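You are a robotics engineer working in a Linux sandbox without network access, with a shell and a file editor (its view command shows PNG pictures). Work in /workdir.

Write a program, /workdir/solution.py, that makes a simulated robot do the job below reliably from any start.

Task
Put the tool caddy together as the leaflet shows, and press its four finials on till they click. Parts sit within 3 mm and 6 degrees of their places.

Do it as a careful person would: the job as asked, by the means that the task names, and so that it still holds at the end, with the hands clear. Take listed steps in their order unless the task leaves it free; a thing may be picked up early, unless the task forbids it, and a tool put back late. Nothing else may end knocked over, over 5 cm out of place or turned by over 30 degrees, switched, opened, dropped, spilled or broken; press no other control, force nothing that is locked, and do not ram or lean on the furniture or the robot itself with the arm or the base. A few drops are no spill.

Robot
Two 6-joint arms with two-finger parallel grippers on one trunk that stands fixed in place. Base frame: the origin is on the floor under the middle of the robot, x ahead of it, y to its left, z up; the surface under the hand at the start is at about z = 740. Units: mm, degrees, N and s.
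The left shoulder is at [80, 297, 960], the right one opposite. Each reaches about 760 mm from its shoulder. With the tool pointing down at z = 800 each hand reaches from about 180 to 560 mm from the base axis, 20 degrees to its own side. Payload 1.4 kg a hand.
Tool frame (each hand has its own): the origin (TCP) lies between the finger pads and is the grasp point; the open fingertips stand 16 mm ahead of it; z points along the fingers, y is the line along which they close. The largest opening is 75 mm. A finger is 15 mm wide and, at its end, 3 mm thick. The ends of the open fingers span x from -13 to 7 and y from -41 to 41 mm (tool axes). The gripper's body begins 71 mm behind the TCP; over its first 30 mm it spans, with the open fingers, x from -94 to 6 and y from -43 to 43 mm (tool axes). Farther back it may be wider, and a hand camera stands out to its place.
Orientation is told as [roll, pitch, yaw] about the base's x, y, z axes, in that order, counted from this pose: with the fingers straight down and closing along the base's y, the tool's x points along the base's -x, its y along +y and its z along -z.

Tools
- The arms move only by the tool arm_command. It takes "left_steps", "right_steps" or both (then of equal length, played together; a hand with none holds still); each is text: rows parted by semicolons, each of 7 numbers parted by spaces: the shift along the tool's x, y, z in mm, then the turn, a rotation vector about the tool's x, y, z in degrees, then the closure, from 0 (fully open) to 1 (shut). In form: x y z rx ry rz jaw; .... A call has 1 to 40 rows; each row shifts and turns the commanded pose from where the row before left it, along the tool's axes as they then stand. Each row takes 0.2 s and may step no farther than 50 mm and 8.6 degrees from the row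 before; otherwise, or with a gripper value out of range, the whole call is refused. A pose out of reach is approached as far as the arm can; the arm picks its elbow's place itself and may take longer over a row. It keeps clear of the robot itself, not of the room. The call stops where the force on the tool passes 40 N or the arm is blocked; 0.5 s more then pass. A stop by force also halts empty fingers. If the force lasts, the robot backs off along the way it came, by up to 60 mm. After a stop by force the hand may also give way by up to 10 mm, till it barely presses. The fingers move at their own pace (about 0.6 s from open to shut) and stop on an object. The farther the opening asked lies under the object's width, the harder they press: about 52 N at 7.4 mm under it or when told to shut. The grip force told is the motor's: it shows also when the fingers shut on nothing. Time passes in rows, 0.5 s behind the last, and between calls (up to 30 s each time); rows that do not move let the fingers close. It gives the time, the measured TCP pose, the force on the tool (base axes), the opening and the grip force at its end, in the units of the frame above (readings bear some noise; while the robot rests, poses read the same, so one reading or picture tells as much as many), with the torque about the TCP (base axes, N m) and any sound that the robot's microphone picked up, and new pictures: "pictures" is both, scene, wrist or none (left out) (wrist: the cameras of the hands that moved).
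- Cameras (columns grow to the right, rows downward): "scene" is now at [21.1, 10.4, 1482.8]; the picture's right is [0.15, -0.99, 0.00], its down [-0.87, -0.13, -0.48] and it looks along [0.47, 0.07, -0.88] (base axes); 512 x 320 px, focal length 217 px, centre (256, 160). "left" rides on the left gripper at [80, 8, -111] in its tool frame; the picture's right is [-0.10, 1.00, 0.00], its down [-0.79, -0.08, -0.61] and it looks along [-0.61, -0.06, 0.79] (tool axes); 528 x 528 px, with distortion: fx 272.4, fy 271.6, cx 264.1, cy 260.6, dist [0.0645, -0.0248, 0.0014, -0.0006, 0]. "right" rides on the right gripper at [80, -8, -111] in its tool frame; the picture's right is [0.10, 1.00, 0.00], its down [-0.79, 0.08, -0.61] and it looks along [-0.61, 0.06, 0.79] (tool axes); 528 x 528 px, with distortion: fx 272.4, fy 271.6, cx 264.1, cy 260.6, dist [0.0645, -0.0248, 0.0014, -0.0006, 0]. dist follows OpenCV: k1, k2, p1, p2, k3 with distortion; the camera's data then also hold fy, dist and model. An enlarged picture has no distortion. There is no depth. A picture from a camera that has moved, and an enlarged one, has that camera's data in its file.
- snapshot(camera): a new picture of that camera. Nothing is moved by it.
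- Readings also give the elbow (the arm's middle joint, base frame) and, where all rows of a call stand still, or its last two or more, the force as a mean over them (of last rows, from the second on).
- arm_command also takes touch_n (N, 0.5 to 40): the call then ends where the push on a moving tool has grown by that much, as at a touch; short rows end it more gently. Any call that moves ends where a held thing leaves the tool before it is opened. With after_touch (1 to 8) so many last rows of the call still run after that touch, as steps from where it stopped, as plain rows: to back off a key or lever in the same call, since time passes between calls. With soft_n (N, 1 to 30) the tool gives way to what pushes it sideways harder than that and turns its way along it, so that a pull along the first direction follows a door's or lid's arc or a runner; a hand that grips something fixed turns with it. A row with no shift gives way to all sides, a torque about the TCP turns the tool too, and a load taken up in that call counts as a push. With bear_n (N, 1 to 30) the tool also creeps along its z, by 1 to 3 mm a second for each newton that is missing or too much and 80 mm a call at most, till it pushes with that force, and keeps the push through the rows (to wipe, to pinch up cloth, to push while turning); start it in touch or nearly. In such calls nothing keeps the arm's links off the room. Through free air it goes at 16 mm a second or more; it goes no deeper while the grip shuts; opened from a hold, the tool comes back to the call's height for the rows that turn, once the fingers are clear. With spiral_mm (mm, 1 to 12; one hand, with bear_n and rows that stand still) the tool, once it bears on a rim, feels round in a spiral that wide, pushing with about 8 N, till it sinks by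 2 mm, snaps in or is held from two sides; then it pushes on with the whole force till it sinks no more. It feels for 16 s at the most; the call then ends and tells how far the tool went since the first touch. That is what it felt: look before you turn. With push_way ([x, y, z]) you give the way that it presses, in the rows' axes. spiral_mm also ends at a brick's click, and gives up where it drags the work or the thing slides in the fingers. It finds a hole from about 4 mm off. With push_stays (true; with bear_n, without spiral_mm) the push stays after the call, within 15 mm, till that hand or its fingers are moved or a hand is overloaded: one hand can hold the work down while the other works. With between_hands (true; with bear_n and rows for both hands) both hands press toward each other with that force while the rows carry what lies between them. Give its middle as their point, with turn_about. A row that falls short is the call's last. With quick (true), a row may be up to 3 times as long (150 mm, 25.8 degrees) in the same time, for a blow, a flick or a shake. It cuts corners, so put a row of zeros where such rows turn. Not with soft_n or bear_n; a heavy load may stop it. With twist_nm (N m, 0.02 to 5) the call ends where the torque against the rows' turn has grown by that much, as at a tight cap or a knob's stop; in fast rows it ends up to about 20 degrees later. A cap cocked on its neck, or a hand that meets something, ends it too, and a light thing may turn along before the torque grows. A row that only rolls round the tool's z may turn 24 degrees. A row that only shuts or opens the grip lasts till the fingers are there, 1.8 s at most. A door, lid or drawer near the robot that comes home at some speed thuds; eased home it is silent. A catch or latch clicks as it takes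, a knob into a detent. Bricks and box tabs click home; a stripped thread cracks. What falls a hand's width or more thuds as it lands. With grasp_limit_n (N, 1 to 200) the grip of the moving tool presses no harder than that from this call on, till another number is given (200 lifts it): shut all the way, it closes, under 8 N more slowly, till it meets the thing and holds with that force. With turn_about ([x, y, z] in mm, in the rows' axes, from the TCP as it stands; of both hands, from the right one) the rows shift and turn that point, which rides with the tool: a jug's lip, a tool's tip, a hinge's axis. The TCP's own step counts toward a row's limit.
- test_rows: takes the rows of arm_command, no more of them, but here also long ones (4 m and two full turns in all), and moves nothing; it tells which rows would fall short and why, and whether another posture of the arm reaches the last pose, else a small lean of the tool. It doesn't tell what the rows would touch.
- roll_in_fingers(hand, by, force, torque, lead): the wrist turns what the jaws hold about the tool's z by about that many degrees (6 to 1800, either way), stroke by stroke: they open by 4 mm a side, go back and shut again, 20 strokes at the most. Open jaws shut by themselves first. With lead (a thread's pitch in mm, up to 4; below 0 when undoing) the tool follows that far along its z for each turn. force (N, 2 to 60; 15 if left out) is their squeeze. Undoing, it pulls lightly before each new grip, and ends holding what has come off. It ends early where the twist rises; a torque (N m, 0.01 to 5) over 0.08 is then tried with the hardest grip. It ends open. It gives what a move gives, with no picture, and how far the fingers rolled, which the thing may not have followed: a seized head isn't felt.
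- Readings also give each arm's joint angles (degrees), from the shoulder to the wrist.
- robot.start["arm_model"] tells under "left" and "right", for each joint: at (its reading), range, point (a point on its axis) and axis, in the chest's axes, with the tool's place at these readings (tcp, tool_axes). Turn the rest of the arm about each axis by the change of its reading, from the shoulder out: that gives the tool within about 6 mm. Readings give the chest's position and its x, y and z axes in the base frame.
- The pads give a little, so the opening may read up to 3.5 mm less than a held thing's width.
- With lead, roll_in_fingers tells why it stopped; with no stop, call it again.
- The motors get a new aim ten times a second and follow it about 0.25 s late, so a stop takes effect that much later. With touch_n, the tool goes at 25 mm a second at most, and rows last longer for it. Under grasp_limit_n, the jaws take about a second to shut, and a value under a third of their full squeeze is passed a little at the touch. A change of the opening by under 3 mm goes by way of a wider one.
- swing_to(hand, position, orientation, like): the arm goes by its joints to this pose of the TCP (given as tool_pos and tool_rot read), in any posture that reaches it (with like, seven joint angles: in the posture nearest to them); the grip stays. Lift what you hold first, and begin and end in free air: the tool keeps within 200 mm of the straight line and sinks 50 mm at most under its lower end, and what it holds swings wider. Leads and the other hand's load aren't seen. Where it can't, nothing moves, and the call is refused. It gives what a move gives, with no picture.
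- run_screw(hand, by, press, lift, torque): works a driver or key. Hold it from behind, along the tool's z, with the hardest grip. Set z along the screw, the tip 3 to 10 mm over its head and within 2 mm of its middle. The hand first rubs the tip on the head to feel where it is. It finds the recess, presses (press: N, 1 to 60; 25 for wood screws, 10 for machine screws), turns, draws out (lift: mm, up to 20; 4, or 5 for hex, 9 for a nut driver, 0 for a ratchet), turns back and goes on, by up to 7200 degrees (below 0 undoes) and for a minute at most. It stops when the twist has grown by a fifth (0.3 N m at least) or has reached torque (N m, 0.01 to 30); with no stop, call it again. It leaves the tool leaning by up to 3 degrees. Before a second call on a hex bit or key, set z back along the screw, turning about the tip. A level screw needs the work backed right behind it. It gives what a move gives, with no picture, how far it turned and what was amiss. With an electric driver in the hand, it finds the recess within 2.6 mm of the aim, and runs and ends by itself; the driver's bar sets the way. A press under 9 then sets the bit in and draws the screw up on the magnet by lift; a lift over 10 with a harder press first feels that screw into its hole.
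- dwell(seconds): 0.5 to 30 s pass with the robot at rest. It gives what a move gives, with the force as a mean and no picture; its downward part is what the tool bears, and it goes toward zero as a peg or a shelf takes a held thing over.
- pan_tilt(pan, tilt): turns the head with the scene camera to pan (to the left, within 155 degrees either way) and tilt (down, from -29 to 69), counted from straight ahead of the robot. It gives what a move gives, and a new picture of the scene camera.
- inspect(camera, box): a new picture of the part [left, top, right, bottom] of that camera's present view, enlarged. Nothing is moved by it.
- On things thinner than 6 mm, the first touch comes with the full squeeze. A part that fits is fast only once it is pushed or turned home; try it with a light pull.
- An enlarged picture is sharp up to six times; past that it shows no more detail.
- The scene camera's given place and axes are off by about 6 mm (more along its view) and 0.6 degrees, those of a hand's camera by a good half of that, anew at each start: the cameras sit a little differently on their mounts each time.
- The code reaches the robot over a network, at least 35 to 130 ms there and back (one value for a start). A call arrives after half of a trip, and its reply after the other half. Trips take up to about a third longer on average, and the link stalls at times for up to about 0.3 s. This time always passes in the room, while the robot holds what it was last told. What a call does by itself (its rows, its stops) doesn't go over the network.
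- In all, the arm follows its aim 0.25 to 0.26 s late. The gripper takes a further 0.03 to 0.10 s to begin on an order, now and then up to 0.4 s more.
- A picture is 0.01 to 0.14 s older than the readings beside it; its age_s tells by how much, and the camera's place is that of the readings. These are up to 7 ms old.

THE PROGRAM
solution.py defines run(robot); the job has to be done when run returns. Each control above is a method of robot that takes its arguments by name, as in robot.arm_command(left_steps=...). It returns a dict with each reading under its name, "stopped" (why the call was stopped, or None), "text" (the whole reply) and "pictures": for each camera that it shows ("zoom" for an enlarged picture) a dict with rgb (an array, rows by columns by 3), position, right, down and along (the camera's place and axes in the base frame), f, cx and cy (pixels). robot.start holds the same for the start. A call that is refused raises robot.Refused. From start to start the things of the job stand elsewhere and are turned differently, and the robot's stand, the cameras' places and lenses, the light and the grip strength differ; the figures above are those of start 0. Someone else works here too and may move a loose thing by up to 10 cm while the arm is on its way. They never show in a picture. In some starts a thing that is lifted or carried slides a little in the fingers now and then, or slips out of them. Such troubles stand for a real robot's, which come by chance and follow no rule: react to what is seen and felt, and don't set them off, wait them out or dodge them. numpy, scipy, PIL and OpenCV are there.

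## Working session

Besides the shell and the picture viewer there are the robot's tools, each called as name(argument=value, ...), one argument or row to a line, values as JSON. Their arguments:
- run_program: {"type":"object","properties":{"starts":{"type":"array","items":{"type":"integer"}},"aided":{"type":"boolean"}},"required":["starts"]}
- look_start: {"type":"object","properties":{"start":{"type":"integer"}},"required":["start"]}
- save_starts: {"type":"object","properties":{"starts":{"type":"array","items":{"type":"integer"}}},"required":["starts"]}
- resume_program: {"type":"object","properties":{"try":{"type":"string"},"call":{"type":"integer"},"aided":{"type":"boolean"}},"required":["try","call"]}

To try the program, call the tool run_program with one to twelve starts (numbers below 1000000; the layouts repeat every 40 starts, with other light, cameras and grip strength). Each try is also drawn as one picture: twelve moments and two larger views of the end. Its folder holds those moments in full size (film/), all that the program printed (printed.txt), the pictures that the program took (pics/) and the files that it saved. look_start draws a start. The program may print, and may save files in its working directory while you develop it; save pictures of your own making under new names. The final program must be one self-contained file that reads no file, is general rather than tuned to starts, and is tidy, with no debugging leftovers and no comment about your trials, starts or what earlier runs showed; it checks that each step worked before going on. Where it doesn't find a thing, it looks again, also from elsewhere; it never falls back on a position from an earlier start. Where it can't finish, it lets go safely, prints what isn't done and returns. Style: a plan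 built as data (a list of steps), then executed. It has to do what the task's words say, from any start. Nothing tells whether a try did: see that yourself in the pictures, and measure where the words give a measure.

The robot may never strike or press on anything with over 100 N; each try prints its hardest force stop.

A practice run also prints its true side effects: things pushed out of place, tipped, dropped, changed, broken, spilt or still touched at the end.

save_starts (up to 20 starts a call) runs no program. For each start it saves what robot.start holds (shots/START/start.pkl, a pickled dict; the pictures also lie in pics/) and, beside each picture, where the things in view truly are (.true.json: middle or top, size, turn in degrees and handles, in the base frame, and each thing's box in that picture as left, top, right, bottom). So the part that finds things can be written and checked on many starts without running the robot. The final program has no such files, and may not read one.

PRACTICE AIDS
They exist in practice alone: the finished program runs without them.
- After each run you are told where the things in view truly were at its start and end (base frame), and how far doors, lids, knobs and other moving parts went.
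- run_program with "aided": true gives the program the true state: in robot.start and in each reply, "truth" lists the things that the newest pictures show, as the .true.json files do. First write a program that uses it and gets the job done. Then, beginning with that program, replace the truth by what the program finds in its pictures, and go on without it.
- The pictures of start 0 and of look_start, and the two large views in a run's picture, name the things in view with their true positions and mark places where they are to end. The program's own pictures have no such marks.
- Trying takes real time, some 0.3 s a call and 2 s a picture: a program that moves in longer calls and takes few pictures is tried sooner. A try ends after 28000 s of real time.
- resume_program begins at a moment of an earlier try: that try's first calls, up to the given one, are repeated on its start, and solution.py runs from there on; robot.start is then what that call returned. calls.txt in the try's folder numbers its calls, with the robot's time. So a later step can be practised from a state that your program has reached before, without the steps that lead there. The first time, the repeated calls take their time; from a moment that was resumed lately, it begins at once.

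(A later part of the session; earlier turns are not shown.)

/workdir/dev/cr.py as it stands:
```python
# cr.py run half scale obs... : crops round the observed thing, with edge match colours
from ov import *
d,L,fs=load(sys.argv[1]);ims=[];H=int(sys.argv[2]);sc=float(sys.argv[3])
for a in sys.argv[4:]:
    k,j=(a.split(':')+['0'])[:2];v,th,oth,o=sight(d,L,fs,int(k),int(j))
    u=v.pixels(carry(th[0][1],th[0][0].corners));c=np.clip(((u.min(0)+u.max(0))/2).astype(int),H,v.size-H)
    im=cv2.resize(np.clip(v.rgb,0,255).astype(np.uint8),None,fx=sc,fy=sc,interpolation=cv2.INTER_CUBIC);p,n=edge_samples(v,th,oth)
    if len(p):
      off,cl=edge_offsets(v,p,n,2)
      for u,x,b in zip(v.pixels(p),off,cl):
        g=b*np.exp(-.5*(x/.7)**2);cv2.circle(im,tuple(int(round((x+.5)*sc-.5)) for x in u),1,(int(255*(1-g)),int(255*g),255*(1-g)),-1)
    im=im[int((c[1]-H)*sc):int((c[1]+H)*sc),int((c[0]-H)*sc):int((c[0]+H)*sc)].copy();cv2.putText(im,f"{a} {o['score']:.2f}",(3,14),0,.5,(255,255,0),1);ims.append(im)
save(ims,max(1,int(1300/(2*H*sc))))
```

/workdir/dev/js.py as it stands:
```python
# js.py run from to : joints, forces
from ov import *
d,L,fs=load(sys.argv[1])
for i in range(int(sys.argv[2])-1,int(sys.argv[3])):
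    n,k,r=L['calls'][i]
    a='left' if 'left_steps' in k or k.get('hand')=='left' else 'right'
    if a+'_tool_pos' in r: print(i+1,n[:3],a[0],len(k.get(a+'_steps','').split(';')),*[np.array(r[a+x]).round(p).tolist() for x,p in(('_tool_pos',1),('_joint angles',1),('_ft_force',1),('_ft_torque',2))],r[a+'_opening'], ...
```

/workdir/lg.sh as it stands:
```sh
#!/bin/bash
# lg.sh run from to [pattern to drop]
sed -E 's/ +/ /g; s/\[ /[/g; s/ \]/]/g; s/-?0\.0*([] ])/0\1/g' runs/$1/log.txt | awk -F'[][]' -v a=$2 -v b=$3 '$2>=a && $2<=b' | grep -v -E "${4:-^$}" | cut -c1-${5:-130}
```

View /workdir/runs/024_start49/film.png

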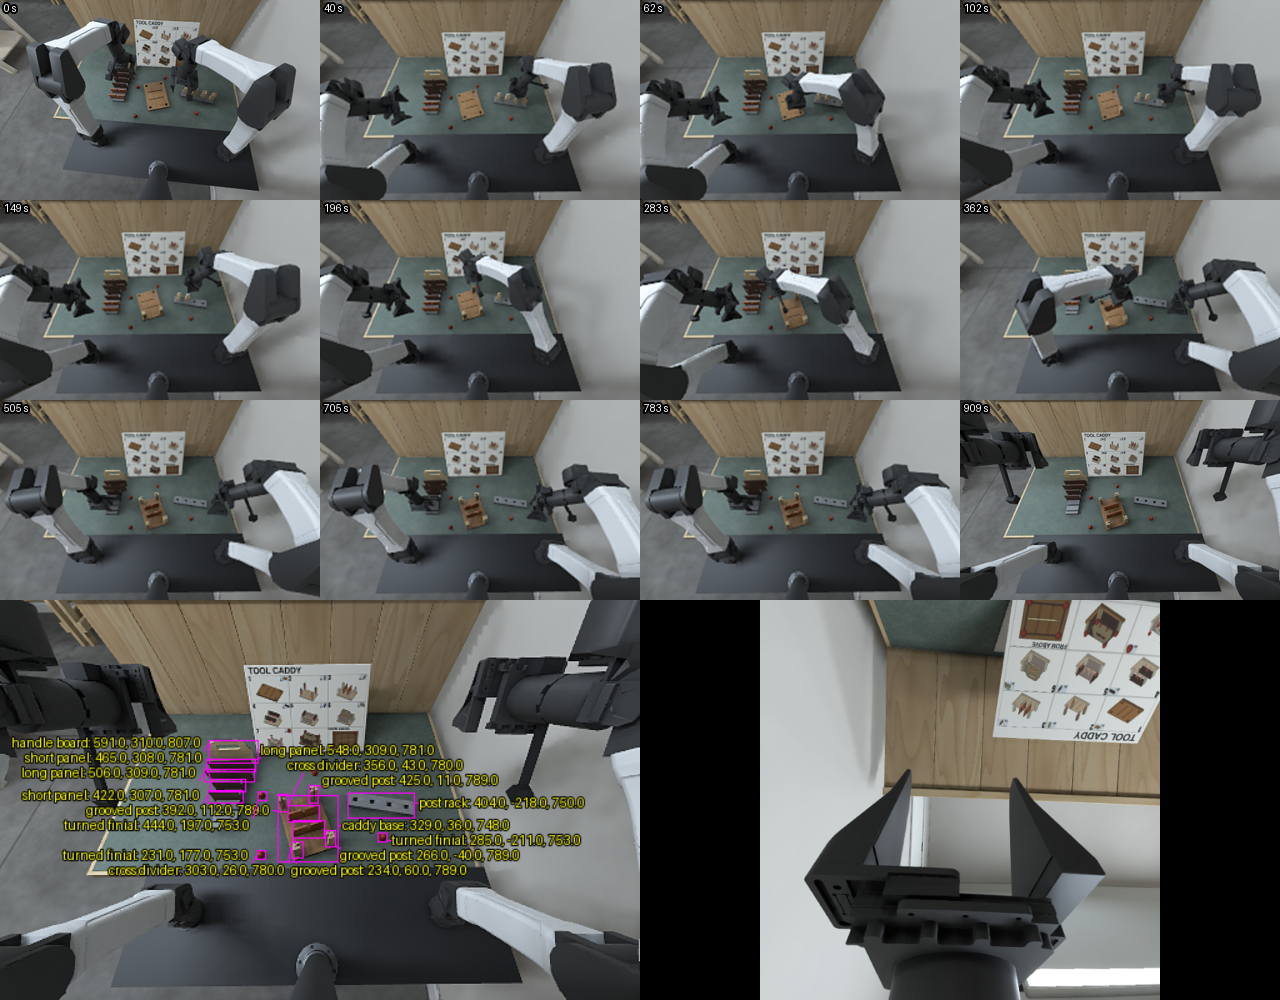

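```bash
cd /workdir; python dev/cr.py 024_start49 200 3 126; grep -h -A12 "SLIDE panel rack" runs/024_start*/log.txt | grep -E "SLIDE panel|down|pre-grasp" | cut -c1-130 | head -80
```

```text
[364] SLIDE panel rack [503.4  359.59] -> [429.16 370.21] 0.0 left panel rack 10.56
[370] pre-grasp [-0.5   0.44 -0.76]
[371] down [-0.24  3.36 -8.49] [-0.67  0.3  -0.03]
[375] pre-grasp [-1.11 -0.08 -0.32]
[376] down [ 1.02 -0.38 -0.41] [-0.04  0.29  0.25]
[791] SLIDE panel rack [428.12 366.64] -> [503.2  359.18] -0.57 left panel rack 12.16
[796] pre-grasp [ 1.53 -1.07 -1.07]
[797] down [-0.32  2.53 -7.62] [-0.45  0.19  0.2 ]
[801] pre-grasp [ 0.99 -0.45 -1.28]
[802] down [0.29 1.34 1.46] [-0.23  0.44 -0.07]
[252] SLIDE panel rack [621.34 235.04] -> [427.18 217.  ] 0.0 left panel rack 9.78
[257] pre-grasp [ 0.8  -1.53 -1.28]
[258] down [-0.86  1.29  1.07] [-0.34 -0.18 -0.28]
[611] SLIDE panel rack [431.36 215.06] -> [620.63 235.09] -0.24 left panel rack 11.21
[618] pre-grasp [ 1.08 -1.5  -0.47]
[619] down [ 0.54  0.12 -0.78] [-0.04 -0.04  0.04]
[249] SLIDE panel rack [478.87 293.42] -> [419.08 288.47] 0.0 left panel rack 10.55
[254] pre-grasp [-0.91  1.52 -0.16]
[255] down [-1.24 -0.66  0.31] [-0.08  0.12  0.01]
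[635] SLIDE panel rack [422.14 288.38] -> [478.59 293.13] -0.42 left panel rack 12.18
[641] pre-grasp [-0.87  1.16  0.22]
[642] down [ 0.04 -0.15  1.19] [0.07 0.02 0.08]
[396] SLIDE panel rack [498.53 283.56] -> [424.76 297.1 ] -0.0 left panel rack 10.55
[402] pre-grasp [-1.76  2.06  1.07]
[403] down [-0.48  2.66 -7.09] [-0.43  0.24 -0.42]
[407] pre-grasp [-2.19  0.62 -1.8 ]
[408] down [-0.93 -0.43 -0.26] [ 0.16  0.02 -0.28]
[836] SLIDE panel rack [424.31 295.6 ] -> [499.06 284.16] -0.22 left panel rack 12.19
[842] pre-grasp [-3.17  2.12  2.06]
[843] down [-1.76  2.08 -6.36] [-0.39  0.03 -0.35]
[847] pre-grasp [-1.86  1.56  0.51]
[848] down [-1.57 -1.17  1.02] [-0.02 -0.06 -0.1 ]
[639] SLIDE panel rack [466.03 366.42] -> [436.5 371.7] 0.0 left panel rack 12.41
[644] pre-grasp [-0.75  2.9   1.9 ]
[647] pre-grasp [0.76 2.17 1.22]
[648] down [ 1.07  1.05 -8.11] [-0.11  0.21  0.23]
[652] pre-grasp [ 0.43  0.15 -1.28]
[653] down [-0.91 -1.33  0.34] [ 0.08 -0.2  -0.43]
[1092] SLIDE panel rack [442.34 367.38] -> [465.29 366.01] -0.26 left panel rack 12.42
[1097] pre-grasp [ 3.52  0.5  -2.46]
[1098] down [ 0.62  4.4  -7.83] [-0.4  -0.06  0.29]
[1102] pre-grasp [ 0.18  2.65 -1.23]
[1105] pre-grasp [-0.27  0.5  -1.14]
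[1106] down [ 0.71  1.   -7.87] [-0.12  0.2   0.36]
[1110] pre-grasp [ 0.47  0.25 -0.43]
[1111] down [ 0.33  1.28 -8.31] [-0.1  -0.03  0.23]
[229] SLIDE panel rack [469.47 316.43] -> [424.47 315.91] -0.0 left panel rack 10.55
[235] pre-grasp [-0.64  1.95  0.8 ]
[236] down [-0.18  3.08 -7.49] [-0.48  0.12 -0.08]
[240] pre-grasp [ 0.15  0.61 -0.54]
[241] down [ 0.52  2.93 -7.25] [-0.32  0.16 -0.12]
[245] pre-grasp [ 0.54  0.21 -0.56]
[246] down [-0.25  2.38 -7.38] [-0.61  0.48 -0.03]
[250] pre-grasp [ 0.24 -0.01 -0.61]
[275] SLIDE panel rack [468.75 316.62] -> [423.77 315.44] -0.0 left panel rack 10.55
[281] pre-grasp [-1.85  2.27  1.05]
[282] down [-1.41  2.78 -7.4 ] [-0.6   0.07 -0.36]
[286] pre-grasp [ 0.39  0.99 -0.32]
[287] down [ 0.32  2.11 -7.52] [-0.5   0.06  0.14]
[291] pre-grasp [-0.06  0.31  0.11]
[292] down [-0.15  1.77 -7.33] [-0.42 -0.02 -0.01]
[296] pre-grasp [-0.55  0.05 -0.5 ]
[321] SLIDE panel rack [468.7  316.75] -> [423.72 315.52] -0.0 left panel rack 10.55
[327] pre-grasp [-0.92  2.07  0.9 ]
[328] down [-0.79  2.67 -7.33] [-0.62  0.1  -0.47]
[332] pre-grasp [ 0.18  0.39 -0.04]
[333] down [ 0.49  2.27 -7.3 ] [-0.43  0.01  0.06]
[337] pre-grasp [ 0.69  0.42 -0.49]
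[338] down [ 0.68  2.96 -7.41] [-0.52  0.21  0.03]
[342] pre-grasp [-0.31  0.46 -0.07]
[367] SLIDE panel rack [468.8  316.63] -> [423.82 315.34] -0.0 left panel rack 10.55
[373] pre-grasp [-1.56  2.05  0.52]
[374] down [-1.19  2.59 -7.3 ] [-0.43  0.01 -0.22]
[378] pre-grasp [ 0.    1.23 -0.09]
[379] down [ 0.52  1.92 -7.34] [-0.35  0.12  0.08]
[383] pre-grasp [-0.06  0.78  0.35]
[384] down [ 0.1   2.75 -7.4 ] [-0.54  0.13 -0.12]
[388] pre-grasp [ 0.33  0.29 -0.33]
[413] SLIDE panel rack [468.9  316.58] -> [423.92 315.27] -0.0 left panel rack 10.55
[419] pre-grasp [-0.63  1.07  0.17]
```

View /workdir/pics/m.png

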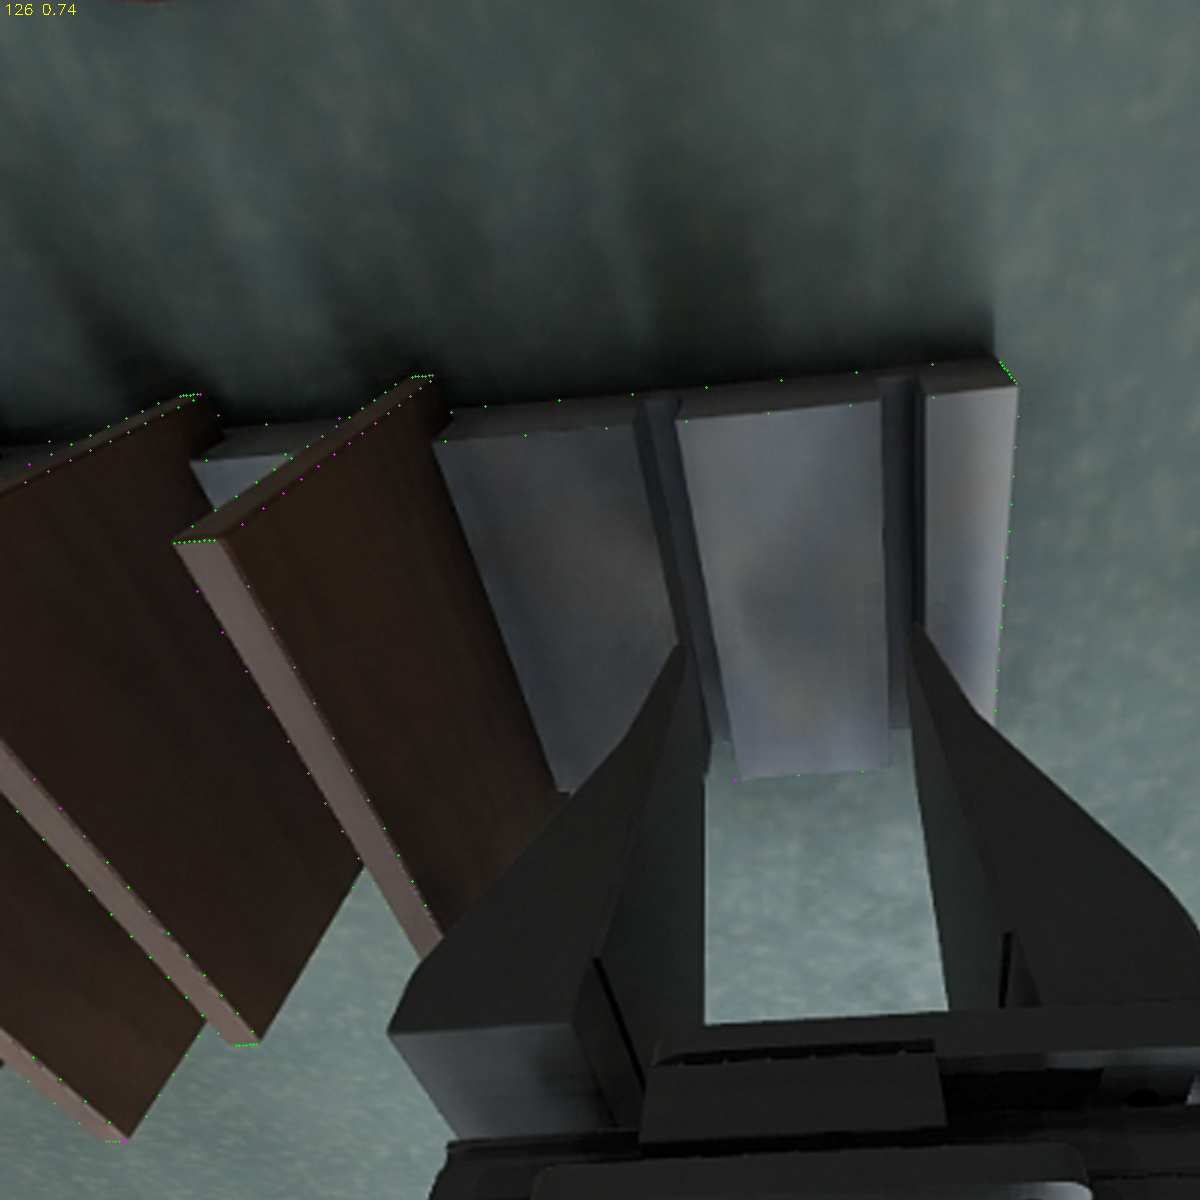

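```bash
cd /workdir; grep -n -E "JOB|TROUBLE|MISS|STOPPED|SLIDE" runs/024_start48/log.txt | sed -E 's/ +/ /g' | cut -c1-130 | awk -F: '{print $2 $3}'
```

```text
[32] SLIDE base [532.7 90.41] -> [382.7 30.41] 0.0 left base 9.53
[57] JOB post 12.47 right [ 545.22 -250.22 760. ] [-1. 0. 60.] lean 15.0 [-83. -53. 0.]
[93] MISS post
[119] MISS post
[139] MISS post
[154] MISS post
[188] JOB post 11.2 right [ 545.28 -126.23 760. ] [-0. -1. 60.] lean 30.0 [-83. 53. 0.]
[227] MISS post
[257] SLIDE base [384.86 44.08] -> [384.86 14.08] 0.0 left base 12.46
[277] JOB post 12.15 right [ 551.33 -299.18 760. ] [-0. -1. 60.] lean 15.0 [83. 53. 0.]
[311] JOB post 9.57 right [ 546.86 -181.84 760. ] [ 0. 1. 60.] lean 30.0 [ 83. -53. 0.]
[362] JOB divider 12.7 left [387.81 375.73 746. ] [14. 0. 44.] lean 12.0 [28. 0. -7.]
[404] JOB divider 12.6 left [345.3 386.54 746. ] [14. 0. 44.] lean 12.0 [-28. 0. -7.]
[435] JOB long panel 11.13 left [509.97 356.77 746. ] [-10. 0. 52.] lean 12.0 [ 0. -53. 0.]
[481] JOB long panel 3.11 left [551.24 350.48 746. ] [-10. 0. 64.] lean 12.0 [ 0. 53. 0.]
[531] JOB short panel 12.41 left [468.83 365.98 746. ] [ 0. 0. 52.] lean 12.0 [83. 0. 0.]
[575] JOB short panel 11.56 left [426.1 373.59 746. ] [-10. 0. 52.] lean 12.0 [-83. 0. 0.]
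[602] MISS short panel
[639] SLIDE panel rack [466.03 366.42] -> [436.5 371.7] 0.0 left panel rack 12.41
[666] JOB handle board 10.99 left [561.54 349.26 746. ] [-8. 0. 70.] lean 24.0 [0. 0. 0.]
[723] JOB finial 12.26 right [ 451.77 -193.26 740. ] [-2.08 0. 18.8 ] lean 10.0 [-83. -53. 70.]
[762] JOB finial 11.34 right [ 310.96 -163.87 740. ] [-4.1 0. 19.09] lean 20.0 [83. 53. 70.]
[801] STOPPED stopped in row 3 (right hand) the arm was blocked; the commanded pose is now the measured one
[802] MISS finial
[835] JOB finial 10.33 right [ 404.61 -131.64 740. ] [ 0. 0. 18.] lean 0.0 [-83. 53. 70.]
[867] JOB finial 7.46 right [632.7 -70.21 740. ] [-7.71 0. 18.11] lean 40.0 [ 83. -53. 70.]
[904] TROUBLE the base is not where it was
[929] JOB finial 7.68 left [396.87 136.64 740. ] [-7.71 0. 18.11] lean 40.0 [ 83. -53. 70.]
[943] TROUBLE the base is not where it was
[968] JOB finial 4.28 right [325.45 147.5 740. ] [-7.71 0. 18.11] lean 40.0 [ 83. -53. 70.]
[997] TROUBLE the base is not where it was
[1046] JOB finial 3.26 right [327.89 154.74 740. ] [-7.71 0. 18.11] lean 40.0 [ 83. -53. 70.]
[1063] TROUBLE the base is not where it was
[1092] TROUBLE the finial is not where it was
[1092] SLIDE panel rack [442.34 367.38] -> [465.29 366.01] -0.26 left panel rack 12.42
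[1120] TROUBLE the fingers did not get round the panel rack
```

View /workdir/runs/024_start48/film.png

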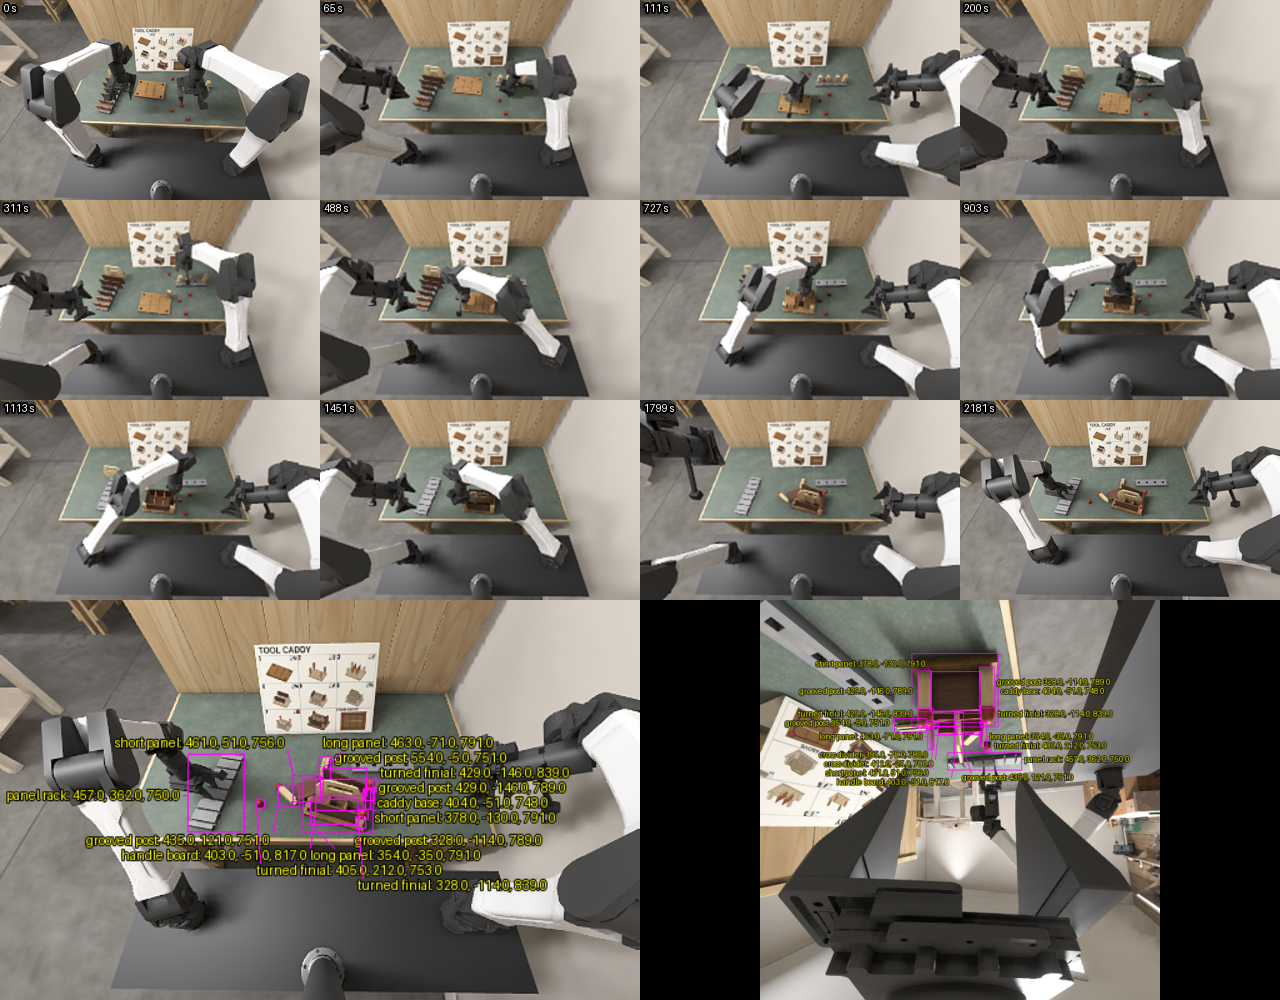

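```bash
cd /workdir; ./lg.sh 024_start48 778 945 'File|\^|^ |push |haul|obs.* post s' 140 | grep -v -E "^\[(8[3-6][0-9]|87[0-9]|88[0-4])\]"; python dev/js.py 024_start48 795 806;  python dev/js.py 024_start48 885 915
```

```text
[778] settled (0, 0) [1.08 -0.25 18.16]
[780] obs435 r base s=0.50 [1.7 0.5 0.2] [0.2 -0.2 -0.3] 1.3s
[780] obs436 r base s=0.50 [1.6 0.5 0.3] [0.3 -0.1 -0.3] 1.4s
[781] obs437 l base s=0.70 [-0.5 0.4 0] [0 0 0.2] 0.7s
[781] obs438 r+l finial s=0.60 [0.1 0 -0.2] [0 0 0] 0.3s
[781] obs439 r+l finial s=0.58 [0.5 0 -0.6] [0 0.1 0] 0.7s
[781] feet 2 [1.59 -0.99 17.4] held [-1.83 0.07 1.51 -0.07 0.03 0]
[783] settled (0, 0) [0.87 -3.04 22.76]
[785] settled (0, 0) [0.2 3.46 16.8]
[787] obs441 r base s=0.50 [1.2 -0.5 0.9] [0 -0.2 0] 1.3s
[787] obs442 r base s=0.50 [1. -0.5 1.2] [0 0 0] 1.4s
[788] obs443 l base s=0.69 [-0.4 0.4 0] [0 0 0] 0.7s
[788] obs444 r+l finial s=0.58 [0.3 0 -0.3] [0 0 0] 0.3s
[788] obs445 r+l finial s=0.61 [0.7 0.1 -0.7] [0 0.1 0] 0.6s
[788] feet 2 [1.79 2.45 15.45] held [-1.5 0.08 1.19 -0.05 0.09 -0.02]
[790] settled (0, 0) [2.09 -1.13 19.96]
[792] settled (0, 0) [1.44 -2.45 21.34]
[794] obs447 r base s=0.51 [1. -0.5 0.7] [0 -0.3 -0.1] 1.3s
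[794] obs448 r base s=0.52 [1.1 -1.2 1.] [0.3 0 0.4] 1.6s
[795] obs449 l base s=0.68 [-0.1 0.2 0] [0 0 0.1] 0.8s
[795] obs450 r+l finial s=0.60 [0.3 0 -0.3] [0 0.1 0] 0.4s
[795] obs451 r+l finial s=0.59 [0.4 0.1 -0.4] [0.1 0.1 0] 0.9s
[795] feet 2 [3.3 -3.56 20.04] held [-1.17 0.1 0.91 -0.03 0.17 -0.02]
[796] lower -7.0 [2.06 -5.6 12.61] 5.2
[797] pushed [0.03 -1.84 9.29] 23.1
[798] pushed [-0.12 0.59 6.28] 23.1
[799] pushed [-0.17 1.48 4.06] 23.1
[800] pushed [-0.29 2.9 -1.07] 23.1
[801] STOPPED stopped in row 3 (right hand): the arm was blocked; the commanded pose is now the measured one
[802] eased [1.02 -2.59 12.09]
[802] MISS finial
[805] obs453 r base s=0.47 [0.1 -2. 1.8] [-0.1 -0.2 0] 1.2s
[805] obs454 r base s=0.49 [0.1 -1.9 1.7] [0.1 -0.2 0.1] 1.6s
[806] obs455 l base s=0.68 [0.3 0.4 -0.3] [0 0 -0.1] 0.7s
[806] obs456 r+l finial s=0.61 [-0.1 0 0.2] [0 0 0] 0.3s
[806] obs457 r+l finial s=0.62 [-0.2 0 0.3] [0.1 0 0] 0.7s
[806] feet 2 [2.32 -4.04 24.8] held [-1.3 0.12 1.16 -0.04 0.14 -0.02]
[808] settled (0, 0) [-0.54 2.33 2.66]
[810] settled (0, 0) [-1.76 5.66 11.63]
[812] obs459 r base s=0.49 [2.6 1.3 0.1] [0 -0.4 -0.4] 1.6s
[812] obs460 r base s=0.49 [2.6 1.3 0.1] [0 -0.5 -0.4] 1.7s
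[813] obs461 l base s=0.64 [0.1 -0.8 -0.2] [0 0 0.3] 0.7s
[813] obs462 r+l finial s=0.48 [0 0 0] [0 0 0] 0.3s
[813] obs463 r+l finial s=0.47 [0.2 0 -0.2] [0.1 0.1 0] 0.6s
[813] feet 2 [-2.68 4.44 10.99] held [-1.33 0.1 1.19 -0.04 0.13 -0.01]
[815] settled (0, 0) [-2.24 4.4 11.59]
[817] settled (0, 0) [-1.68 -0.34 16.9]
[819] obs465 r base s=0.55 [1.2 0.4 0.3] [0.2 -0.1 0.4] 1.0s
[820] obs466 l base s=0.68 [-0.7 0.6 0] [0 0 -0.3] 0.7s
[820] obs467 r+l finial s=0.58 [0.3 0 -0.3] [0 0 0] 0.3s
[820] obs468 r+l finial s=0.58 [0.4 0.1 -0.4] [-0.1 0 0] 0.8s
[820] feet 2 [-0.91 -2.27 16.07] held [-1.07 0.12 0.95 -0.06 0.19 -0.01]
[822] settled (0, 0) [-0.26 2.47 15.3]
[824] settled (0, 0) [-0.27 -0.48 18.14]
[826] obs470 r base s=0.42 [0.6 1. -0.3] [0.2 0 0.1] 1.0s
[826] obs471 r base s=0.42 [0.5 1.1 -0.3] [0.3 0 0.1] 1.4s
[827] obs472 l base s=0.67 [-0.3 0.2 0] [0 0 -0.1] 0.6s
[827] obs473 r+l finial s=0.50 [0.4 0 -0.4] [0 0 0] 0.3s
[827] obs474 r+l finial s=0.53 [1.2 0.1 -1.1] [0 0.1 0] 0.6s
[827] feet 2 [0.58 -1.84 16.54] held [-0.62 0.15 0.56 -0.07 0.23 0]
[828] lower -7.0 [-0.47 -1.19 4.99] 1.2
[829] pushed [-2.11 2.59 -0.27] 23.1
[885] obs495 l base s=0.56 [0.1 0.1 0] [0 0 0] 0.8s
[885] obs496 r+l finial s=0.72 [6.5 0.6 0.9] [-0.3 0.4 0.2] 0.9s
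[885] obs497 r+l finial s=0.72 [6.6 0.6 0.8] [-0.5 0.6 0.2] 0.9s
[885] feet 2 [7.5 -0.11 54.29] held [6.6 0.64 0.9 -0.34 0.4 0.16]
[887] settled (0, 0) [-0.03 0.94 17.15]
[889] obs499 r base s=0.39 [-0.5 0.9 -1.4] [0.2 0.1 -0.1] 2.5s
[889] obs500 r base s=0.38 [-0.2 1.4 -1.2] [0.2 0.1 -0.5] 3.4s
[890] obs501 l base s=0.55 [0 0.3 0.1] [0 0 0.1] 1.0s
[890] obs502 r+l finial s=0.38 [0 0 0] [0 0 0] 0.6s
[890] obs503 r+l finial s=0.37 [0 0 0] [0 0 0] 1.2s
[890] obs504 r+l finial s=0.37 [-0.7 0.2 0.1] [0 -0.1 0] 1.1s
[890] obs505 r+l finial s=0.35 [1.9 0.6 3.5] [0 0 0.1] 1.2s
[890] obs506 r+l finial s=0.49 [-3.2 -0.4 -2.3] [-0.1 0.1 0] 1.3s
[890] obs507 r+l finial s=0.44 [4. 0.3 0.1] [-0.1 -0.1 0.1] 1.1s
[890] obs508 r+l finial s=0.52 [-6.3 -0.5 -3.7] [-0.1 0.1 0] 1.2s
[890] obs509 r+l finial s=0.44 [4. 0.2 4.4] [-0.1 0 0.1] 0.7s
[890] obs510 r+l finial s=0.44 [-1.1 0 -12.2] [0 0 0] 1.3s
[890] feet 2 [1.61 0.24 21.04] held [0.36 0.17 -2.79 -0.41 0.47 0.12]
[892] settled (0, 0) [0.86 1.19 7.11]
[894] settled (0, 0) [4.65 0.86 8.88]
[896] obs512 r base s=0.38 [3.8 -2. 1.8] [-0.1 -0.4 -0.3] 2.9s
[896] obs513 r base s=0.37 [3.7 -2. 1.8] [-0.1 -0.4 -0.3] 3.0s
[897] obs514 l base s=0.27 [0 0 0] [0 0 0] 0.9s
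[897] obs515 r finial s=0.51 [0.1 0 0] [0 0 0] 0.3s
[897] obs516 r finial s=0.54 [3.7 0.2 -2.2] [-0.1 0 0.1] 0.7s
[897] feet 1 [1.32 0.12 6.2] held [0.46 0.15 -2.89 -0.39 0.47 0.09]
[899] settled (0, 0) [-16.16 -1.59 6.96]
[901] settled (0, 0) [-14.59 -1.56 10.7]
[903] obs518 r base s=0.30 [0 0 0] [0 0 0] 2.1s
[903] obs519 r base s=0.35 [0 0 0] [0 0 0] 2.4s
[903] obs520 r base s=0 [0 0 0] [0 0 0] 0.0s
[903] obs521 r base s=0 [0 0 0] [0 0 0] 0.0s
[904] obs522 l base s=0.16 [0 0 0] [0 0 0] 1.1s
[904] TROUBLE the base is not where it was
[915] obs523 h base s=0.59 [0.2 1.2 0.7] [0.1 0 1.2] 2.5s
[916] obs524 h panel rack s=0.92 [0.4 -0.5 0.1] [0 0 0.2] 0.4s
[917] obs525 h post rack s=0.72 [-0.2 -1. 0] [0 0 0] 0.4s
[917] base [379.27 10.47 756.] 85.15
[917] panel rack [442. 367.22 760] -99.8
[917] post rack [548.95 -207.36 760] -87.96
[920] obs526 r finial s=0.63 [0 0 0] [0 0 0] 0.4s
[920] obs527 r finial s=0.73 [6.1 0.5 -3.6] [0.1 0 0.2] 0.5s
[929] obs528 r finial s=0.66 [-4.5 2.9 -0.1] [0 0 0.1] 0.5s
[929] JOB finial 7.68 left [396.87 136.64 740] [-7.71 0 18.11] lean 40 [83. -53. 70]
[932] obs529 l finial s=0.69 [-11.9 -2.2 0.7] [-0.2 0.4 -0.3] 0.5s
[935] obs530 l finial s=0.66 [-2.3 -1.5 1.6] [-0.1 -0.1 -0.2] 0.4s
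[935] pre-grasp [2.03 -0.52 0.66]
[936] down [-1.02 -1.82 -0.17] [0.12 -0.06 -0.15]
[938] opening 23.9
[942] obs531 l base s=0.11 [0 0 0] [0 0 0] 1.6s
[942] obs532 l base s=0.13 [0 0 0] [0 0 0] 2.3s
[942] obs533 l base s=0.10 [0 0 0] [0 0 0] 0.2s
[942] obs534 l base s=0.19 [0 0 0] [0 0 0] 0.3s
[943] obs535 r base s=0.23 [0 0 0] [0 0 0] 1.0s
[943] TROUBLE the base is not where it was
796 arm r 12 [352.4, 112.2, 861.8] [52.6, 51.3, 0.0, 57.1, 62.1, 69.8, -72.8] [5.7, 6.7, 5.2] [-0.17, 0.05, -0.01] 23.1 
797 arm r 6 [351.0, 108.5, 858.3] [52.6, 51.5, 0.0, 57.2, 62.7, 70.1, -72.8] [-1.8, -1.7, 11.6] [-0.06, 0.04, -0.03] 23.1 
798 arm r 6 [349.3, 107.0, 855.2] [52.7, 51.7, 0.0, 57.7, 62.7, 70.2, -72.9] [2.2, 3.0, 21.2] [-0.16, 0.17, -0.02] 23.1 
799 arm r 6 [348.7, 106.5, 852.9] [52.7, 51.8, 0.0, 57.8, 62.7, 70.2, -72.9] [-0.4, -0.4, 26.1] [-0.12, 0.13, -0.03] 23.1 
800 arm r 6 [347.8, 105.7, 847.6] [52.7, 52.4, 0.0, 57.9, 62.6, 70.2, -72.9] [2.7, 3.4, 31.2] [-0.13, 0.11, 0.0] 23.1 
801 arm r 6 [350.2, 109.6, 859.9] [52.7, 51.2, 0.0, 57.5, 62.5, 70.0, -72.8] [-1.6, -1.4, 4.1] [-0.11, -0.01, -0.01] 23.1 
802 arm r 3 [350.9, 109.5, 860.8] [52.6, 51.4, 0.0, 57.0, 62.9, 70.0, -72.8] [-0.4, 0.0, 2.7] [-0.03, 0.0, -0.02] 23.1 
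803 arm r 4 [352.4, 109.1, 875.4] [52.4, 51.2, 0.0, 54.0, 66.1, 69.9, -73.2] [-3.3, -2.9, -2.5] [0.0, -0.09, -0.05] 23.1 
886 arm r 5 [442.9, 87.8, 885.2] [46.1, 36.3, 0.0, 86.0, 15.4, 94.6, 8.3] [5.0, 6.1, -0.6] [-0.09, 0.01, 0.03] 23.0 
887 arm r 8 [440.5, 90.1, 869.7] [46.5, 37.4, 0.0, 88.1, 11.9, 95.0, 8.4] [0.4, 0.1, 2.6] [-0.07, 0.12, 0.1] 23.0 
891 arm r 7 [448.2, 93.8, 868.6] [45.0, 70.3, 0.0, 19.5, 70.6, 91.0, 8.6] [-2.7, -2.7, 0.6] [0.03, -0.16, 0.06] 23.0 
892 arm r 8 [445.3, 94.5, 858.1] [45.5, 74.3, 0.0, 13.6, 73.7, 91.7, 8.9] [0.8, -0.1, 4.7] [0.0, 0.03, 0.09] 23.0 
893 arm r 4 [445.5, 90.0, 865.9] [45.1, 71.7, 0.0, 17.2, 72.8, 91.4, 8.7] [0.0, 1.2, -3.4] [0.03, -0.11, -0.04] 23.0 
894 arm r 8 [448.3, 96.5, 859.9] [45.4, 74.6, 0.0, 12.8, 73.3, 91.8, 8.9] [1.3, -1.0, 4.0] [0.06, -0.01, 0.03] 23.0 
898 arm r 4 [443.6, 88.7, 884.1] [45.0, 68.0, 0.0, 20.4, 72.3, 91.1, 8.7] [-4.3, -2.5, -1.8] [0.07, -0.13, -0.07] 23.0 
899 arm r 8 [436.5, 84.2, 858.3] [45.3, 74.7, 0.0, 12.5, 77.5, 91.4, 8.8] [0.1, -1.7, 4.2] [0.0, 0.0, 0.08] 23.0 
900 arm r 4 [438.6, 81.9, 863.4] [44.9, 73.9, 0.0, 12.9, 77.6, 91.2, 8.8] [-1.4, 0.7, -1.5] [-0.04, 0.0, -0.06] 23.0 
901 arm r 8 [437.5, 85.0, 862.0] [45.3, 72.5, 0.0, 16.2, 75.5, 91.4, 9.0] [-2.1, -1.8, 2.5] [0.02, -0.02, 0.04] 23.0 
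905 arm r 3 [433.9, 79.8, 864.2] [45.1, 69.8, 0.0, 20.9, 74.4, 91.3, 8.9] [-3.6, -2.9, -0.6] [0.04, -0.05, 0.03] 23.0 
906 arm r 9 [415.1, 62.3, 867.9] [45.3, 69.4, 0.0, 20.7, 80.8, 91.4, 9.0] [4.2, 4.3, -1.8] [0.02, 0.06, 0.05] 23.0 
907 arm r 8 [405.6, 51.9, 928.4] [45.2, 60.8, 0.0, 23.5, 84.3, 91.5, 8.9] [5.3, 4.8, -1.5] [0.33, -0.23, 0.01] 23.0 
908 swi r 1 [406.5, 52.2, 925.5] [45.2, 60.9, 0.0, 24.1, 83.7, 91.4, 8.9] [2.8, 2.5, 1.7] [-0.01, 0.01, -0.03] 23.0 
909 arm l 26 [350.9, 301.8, 1157.8] [-0.1, -20.9, 0.0, 91.0, 60.1, 90.4, -0.3] [0.7, 2.4, -3.3] [-0.02, 0.09, -0.09] 75.1 
910 arm r 22 [352.6, -299.7, 1170.8] [0.3, -21.0, 0.0, 89.1, 59.9, 90.4, -0.1] [2.2, 1.6, 4.0] [0.03, 0.11, -0.1] 23.0 
```

```bash
cd /workdir; cat > /tmp/q4.py <<'E'
import re,glob,sys,numpy as np,collections
np.set_printoptions(precision=2,suppress=True,linewidth=170)
H={'post':14,'divider':7,'long':81,'short':81,'handle':70,'finial':11}
S=collections.defaultdict(list);M=collections.Counter();J=collections.Counter();F=collections.defaultdict(list)
for f in sorted(glob.glob('runs/%s*/log.txt'%sys.argv[1])):
    kind=None;last=None
    for l in open(f):
        if 'JOB' in l: kind=l.split()[2];n=0;J[kind]+=1
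        m=re.search(r'settled \((.*?)\) \[(.*?)\]',l)
        if m:
            v=np.array(m[2].split(),float).reshape(-1,3);a=np.array(m[1].split(','),float)
            S[min(n,5)].append([np.abs(v[:,:2]-a).max(),v[:,2].mean()-H[kind]-7]);n+=1
        m=re.search(r'feet \d \[(.*?)\]',l)
        if m: last=np.array(m[1].split(),float).reshape(-1,3)
        if ' lower ' in l and last is not None:
            F[kind].append([np.abs(last[:,:2]).max(),0]);last=None
        if 'MISS' in l: M[kind]+=1;F[kind][-1][1]=1
for n in sorted(S):
    a=np.array(S[n]);print(n,len(a),'xy pct',np.percentile(a[:,0],(25,50,75,90)),'z',np.percentile(a[:,1],(5,25,50,75,95)))
for k in J:
    a=np.array(F[k]);print(k,J[k],'misses',M[k],'err<1.3: n,miss',(a[:,0]<1.3).sum(),a[a[:,0]<1.3,1].sum(),' >1.3:',(a[:,0]>=1.3).sum(),a[a[:,0]>=1.3,1].sum())
E
python /tmp/q4.py 024; grep -c MISS runs/024*/log.txt; ./lg.sh 024_start48 57 190 'File|\^|^ |push |haul|obs' 140 | head -90
```

```text
0 140 xy pct [0.66 1.05 1.64 2.14] z [-3.32 -0.7   0.27  1.08  2.3 ]
1 100 xy pct [0.71 1.05 1.34 1.88] z [-2.6  -0.88  0.02  0.77  2.44]
2 65 xy pct [0.56 1.   1.36 2.64] z [-2.14 -0.65  0.21  1.    3.34]
3 43 xy pct [0.59 0.96 1.4  1.99] z [-1.61 -0.25  0.62  1.29  3.12]
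4 27 xy pct [0.68 1.28 1.73 2.98] z [-7.28 -0.89  0.05  1.37  3.24]
5 126 xy pct [0.59 1.02 1.52 2.07] z [-3.61 -0.65  0.32  0.94  2.23]
post 49 misses 32 err<1.3: n,miss 45 13.0  >1.3: 28 19.0
divider 20 misses 5 err<1.3: n,miss 25 5.0  >1.3: 0 0.0
long 18 misses 1 err<1.3: n,miss 35 1.0  >1.3: 3 0.0
short 18 misses 6 err<1.3: n,miss 38 6.0  >1.3: 4 0.0
handle 13 misses 0 err<1.3: n,miss 13 0.0  >1.3: 3 0.0
finial 37 misses 3 err<1.3: n,miss 22 0.0  >1.3: 12 3.0
runs/024_start41/log.txt:2
runs/024_start42/log.txt:0
runs/024_start43/log.txt:0
runs/024_start44/log.txt:1
runs/024_start45/log.txt:0
runs/024_start47/log.txt:12
runs/024_start48/log.txt:7
runs/024_start49/log.txt:0
runs/024_start50/log.txt:14
runs/024_start51/log.txt:1
runs/024_start58/log.txt:0
runs/024_start59/log.txt:10
[57] slid [3. 1.9 0] 0.24
[57] JOB post 12.47 right [545.22 -250.22 760] [-1. 0 60] lean 15.0 [-83. -53. 0]
[63] pre-grasp [0.46 -0.56 0.18]
[64] down [-0.88 -0.15 -0.87] [0.02 -0.26 0.03]
[66] opening 21.4
[73] feet 2 [-3.29 2.63 60.95] held [-0.15 0.06 0.5 0.08 0.1 0.03]
[75] settled (0, 0) [0.42 -1.09 22.07]
[78] feet 2 [2.34 -2.23 22.1] held [0.02 0.05 0.35 0.04 0.23 -0.06]
[80] settled (0, 0) [-0.22 -1.44 20.32]
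[82] settled (0, 0) [0.6 -0.11 20.17]
[85] feet 2 [2.35 -1.08 20.28] held [0.02 0.06 0.36 0.04 0.26 -0.1]
[87] settled (0, 0) [2.02 0.39 22.09]
[89] settled (0, 0) [0.96 0.78 20.8]
[92] feet 2 [2.87 -0.32 20.9] held [0.01 0.04 0.39 0.06 0.24 -0.13]
[93] lower 4.0 [-0.64 -0.53 13.61] 9.1
[93] MISS post
[97] feet 2 [0.49 1.33 22.01] held [-0.18 0.04 0.56 0.07 0.2 -0.16]
[99] settled (0, 0) [-1.34 0.19 20.16]
[101] settled (0, 0) [-0.4 0.22 22.42]
[104] feet 2 [-0.01 -2.28 23.34] held [-0.12 0.04 0.48 0.09 0.21 -0.16]
[106] settled (0, 0) [-2.56 0.27 19.72]
[108] settled (0, 0) [1.14 -1.39 22.17]
[111] feet 2 [2.54 -2.68 22.45] held [-0.11 0.05 0.48 0.11 0.21 -0.16]
[113] settled (0, 0) [-0.14 1.45 19.55]
[115] settled (0, 0) [0.88 0.4 22.54]
[118] feet 2 [2.4 -0.67 22.66] held [-0.11 0.05 0.48 0.12 0.21 -0.18]
[119] lower 4.0 [-0.55 -1.01 13.77] 8.9
[119] MISS post
[123] feet 2 [0.67 -0.7 23.57] held [-0.3 0.02 0.68 0.13 0.16 -0.19]
[125] settled (0, 0) [1.33 -0.11 21.8]
[127] settled (0, 0) [-0.47 0.47 20.78]
[130] feet 2 [0.14 -2.08 21.94] held [-0.19 0.02 0.56 0.14 0.18 -0.2]
[132] settled (0, 0) [-1.01 0.7 19.47]
[135] feet 2 [0.44 -0.14 20.12] held [-0.45 0.04 0.77 0.17 0.11 -0.21]
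[136] lower 4.0 [-0.46 1.35 3.64] 2.4
[137] lower -7.0 [-1.69 0.58 2.41] 7.9
[138] pushed [-1.74 1.61 2.02] 21.4
[139] eased [-1.45 1.14 3.64]
[139] MISS post
[143] feet 2 [-0.45 0.66 21.33] held [-0.41 -0.01 0.79 0.17 0.12 -0.24]
[145] settled (1, 0) [0.9 0.23 20.68]
[148] feet 2 [1.95 -2.19 21.77] held [-0.22 0 0.57 0.18 0.18 -0.24]
[150] settled (1, 0) [0.9 -0.43 21.93]
[153] feet 2 [2. -1.28 22.04] held [-0.17 0.01 0.53 0.18 0.21 -0.25]
[154] lower 4.0 [2.05 -0.61 13.88] 9.6
[154] MISS post
[158] feet 2 [2.29 -0.55 23.85] held [-0.29 0 0.65 0.19 0.18 -0.26]
[160] settled (-1, 0) [0.76 0.27 21.76]
[162] settled (-1, 0) [-1.35 -0.72 21.27]
[165] feet 2 [0.61 -1.96 22.39] held [-0.2 0 0.56 0.2 0.21 -0.26]
[167] settled (-1, 0) [-0.73 0.04 20.52]
[170] feet 2 [0.89 -0.65 20.59] held [-0.14 0.01 0.5 0.2 0.23 -0.27]
[172] settled (-1, 0) [-2.11 1.84 18.72]
[174] settled (-1, 0) [-0.41 -0.01 20.74]
[177] feet 2 [1.08 -1.14 20.86] held [-0.12 0.01 0.49 0.2 0.23 -0.28]
[178] lower 4.0 [-3.32 -0.46 5.63] 2.0
[179] lower -7.0 [-1.51 0.57 0.24] 8.7
[180] pushed [-2.08 1.55 -0.23] 21.4
[181] eased [-2.03 0.3 1.31]
[188] slack [-0.24 -0.12 0.46 -0.01 0 0.08]
[188] JOB post 11.2 right [545.28 -126.23 760] [0 -1. 60] lean 30 [-83. 53. 0]
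```

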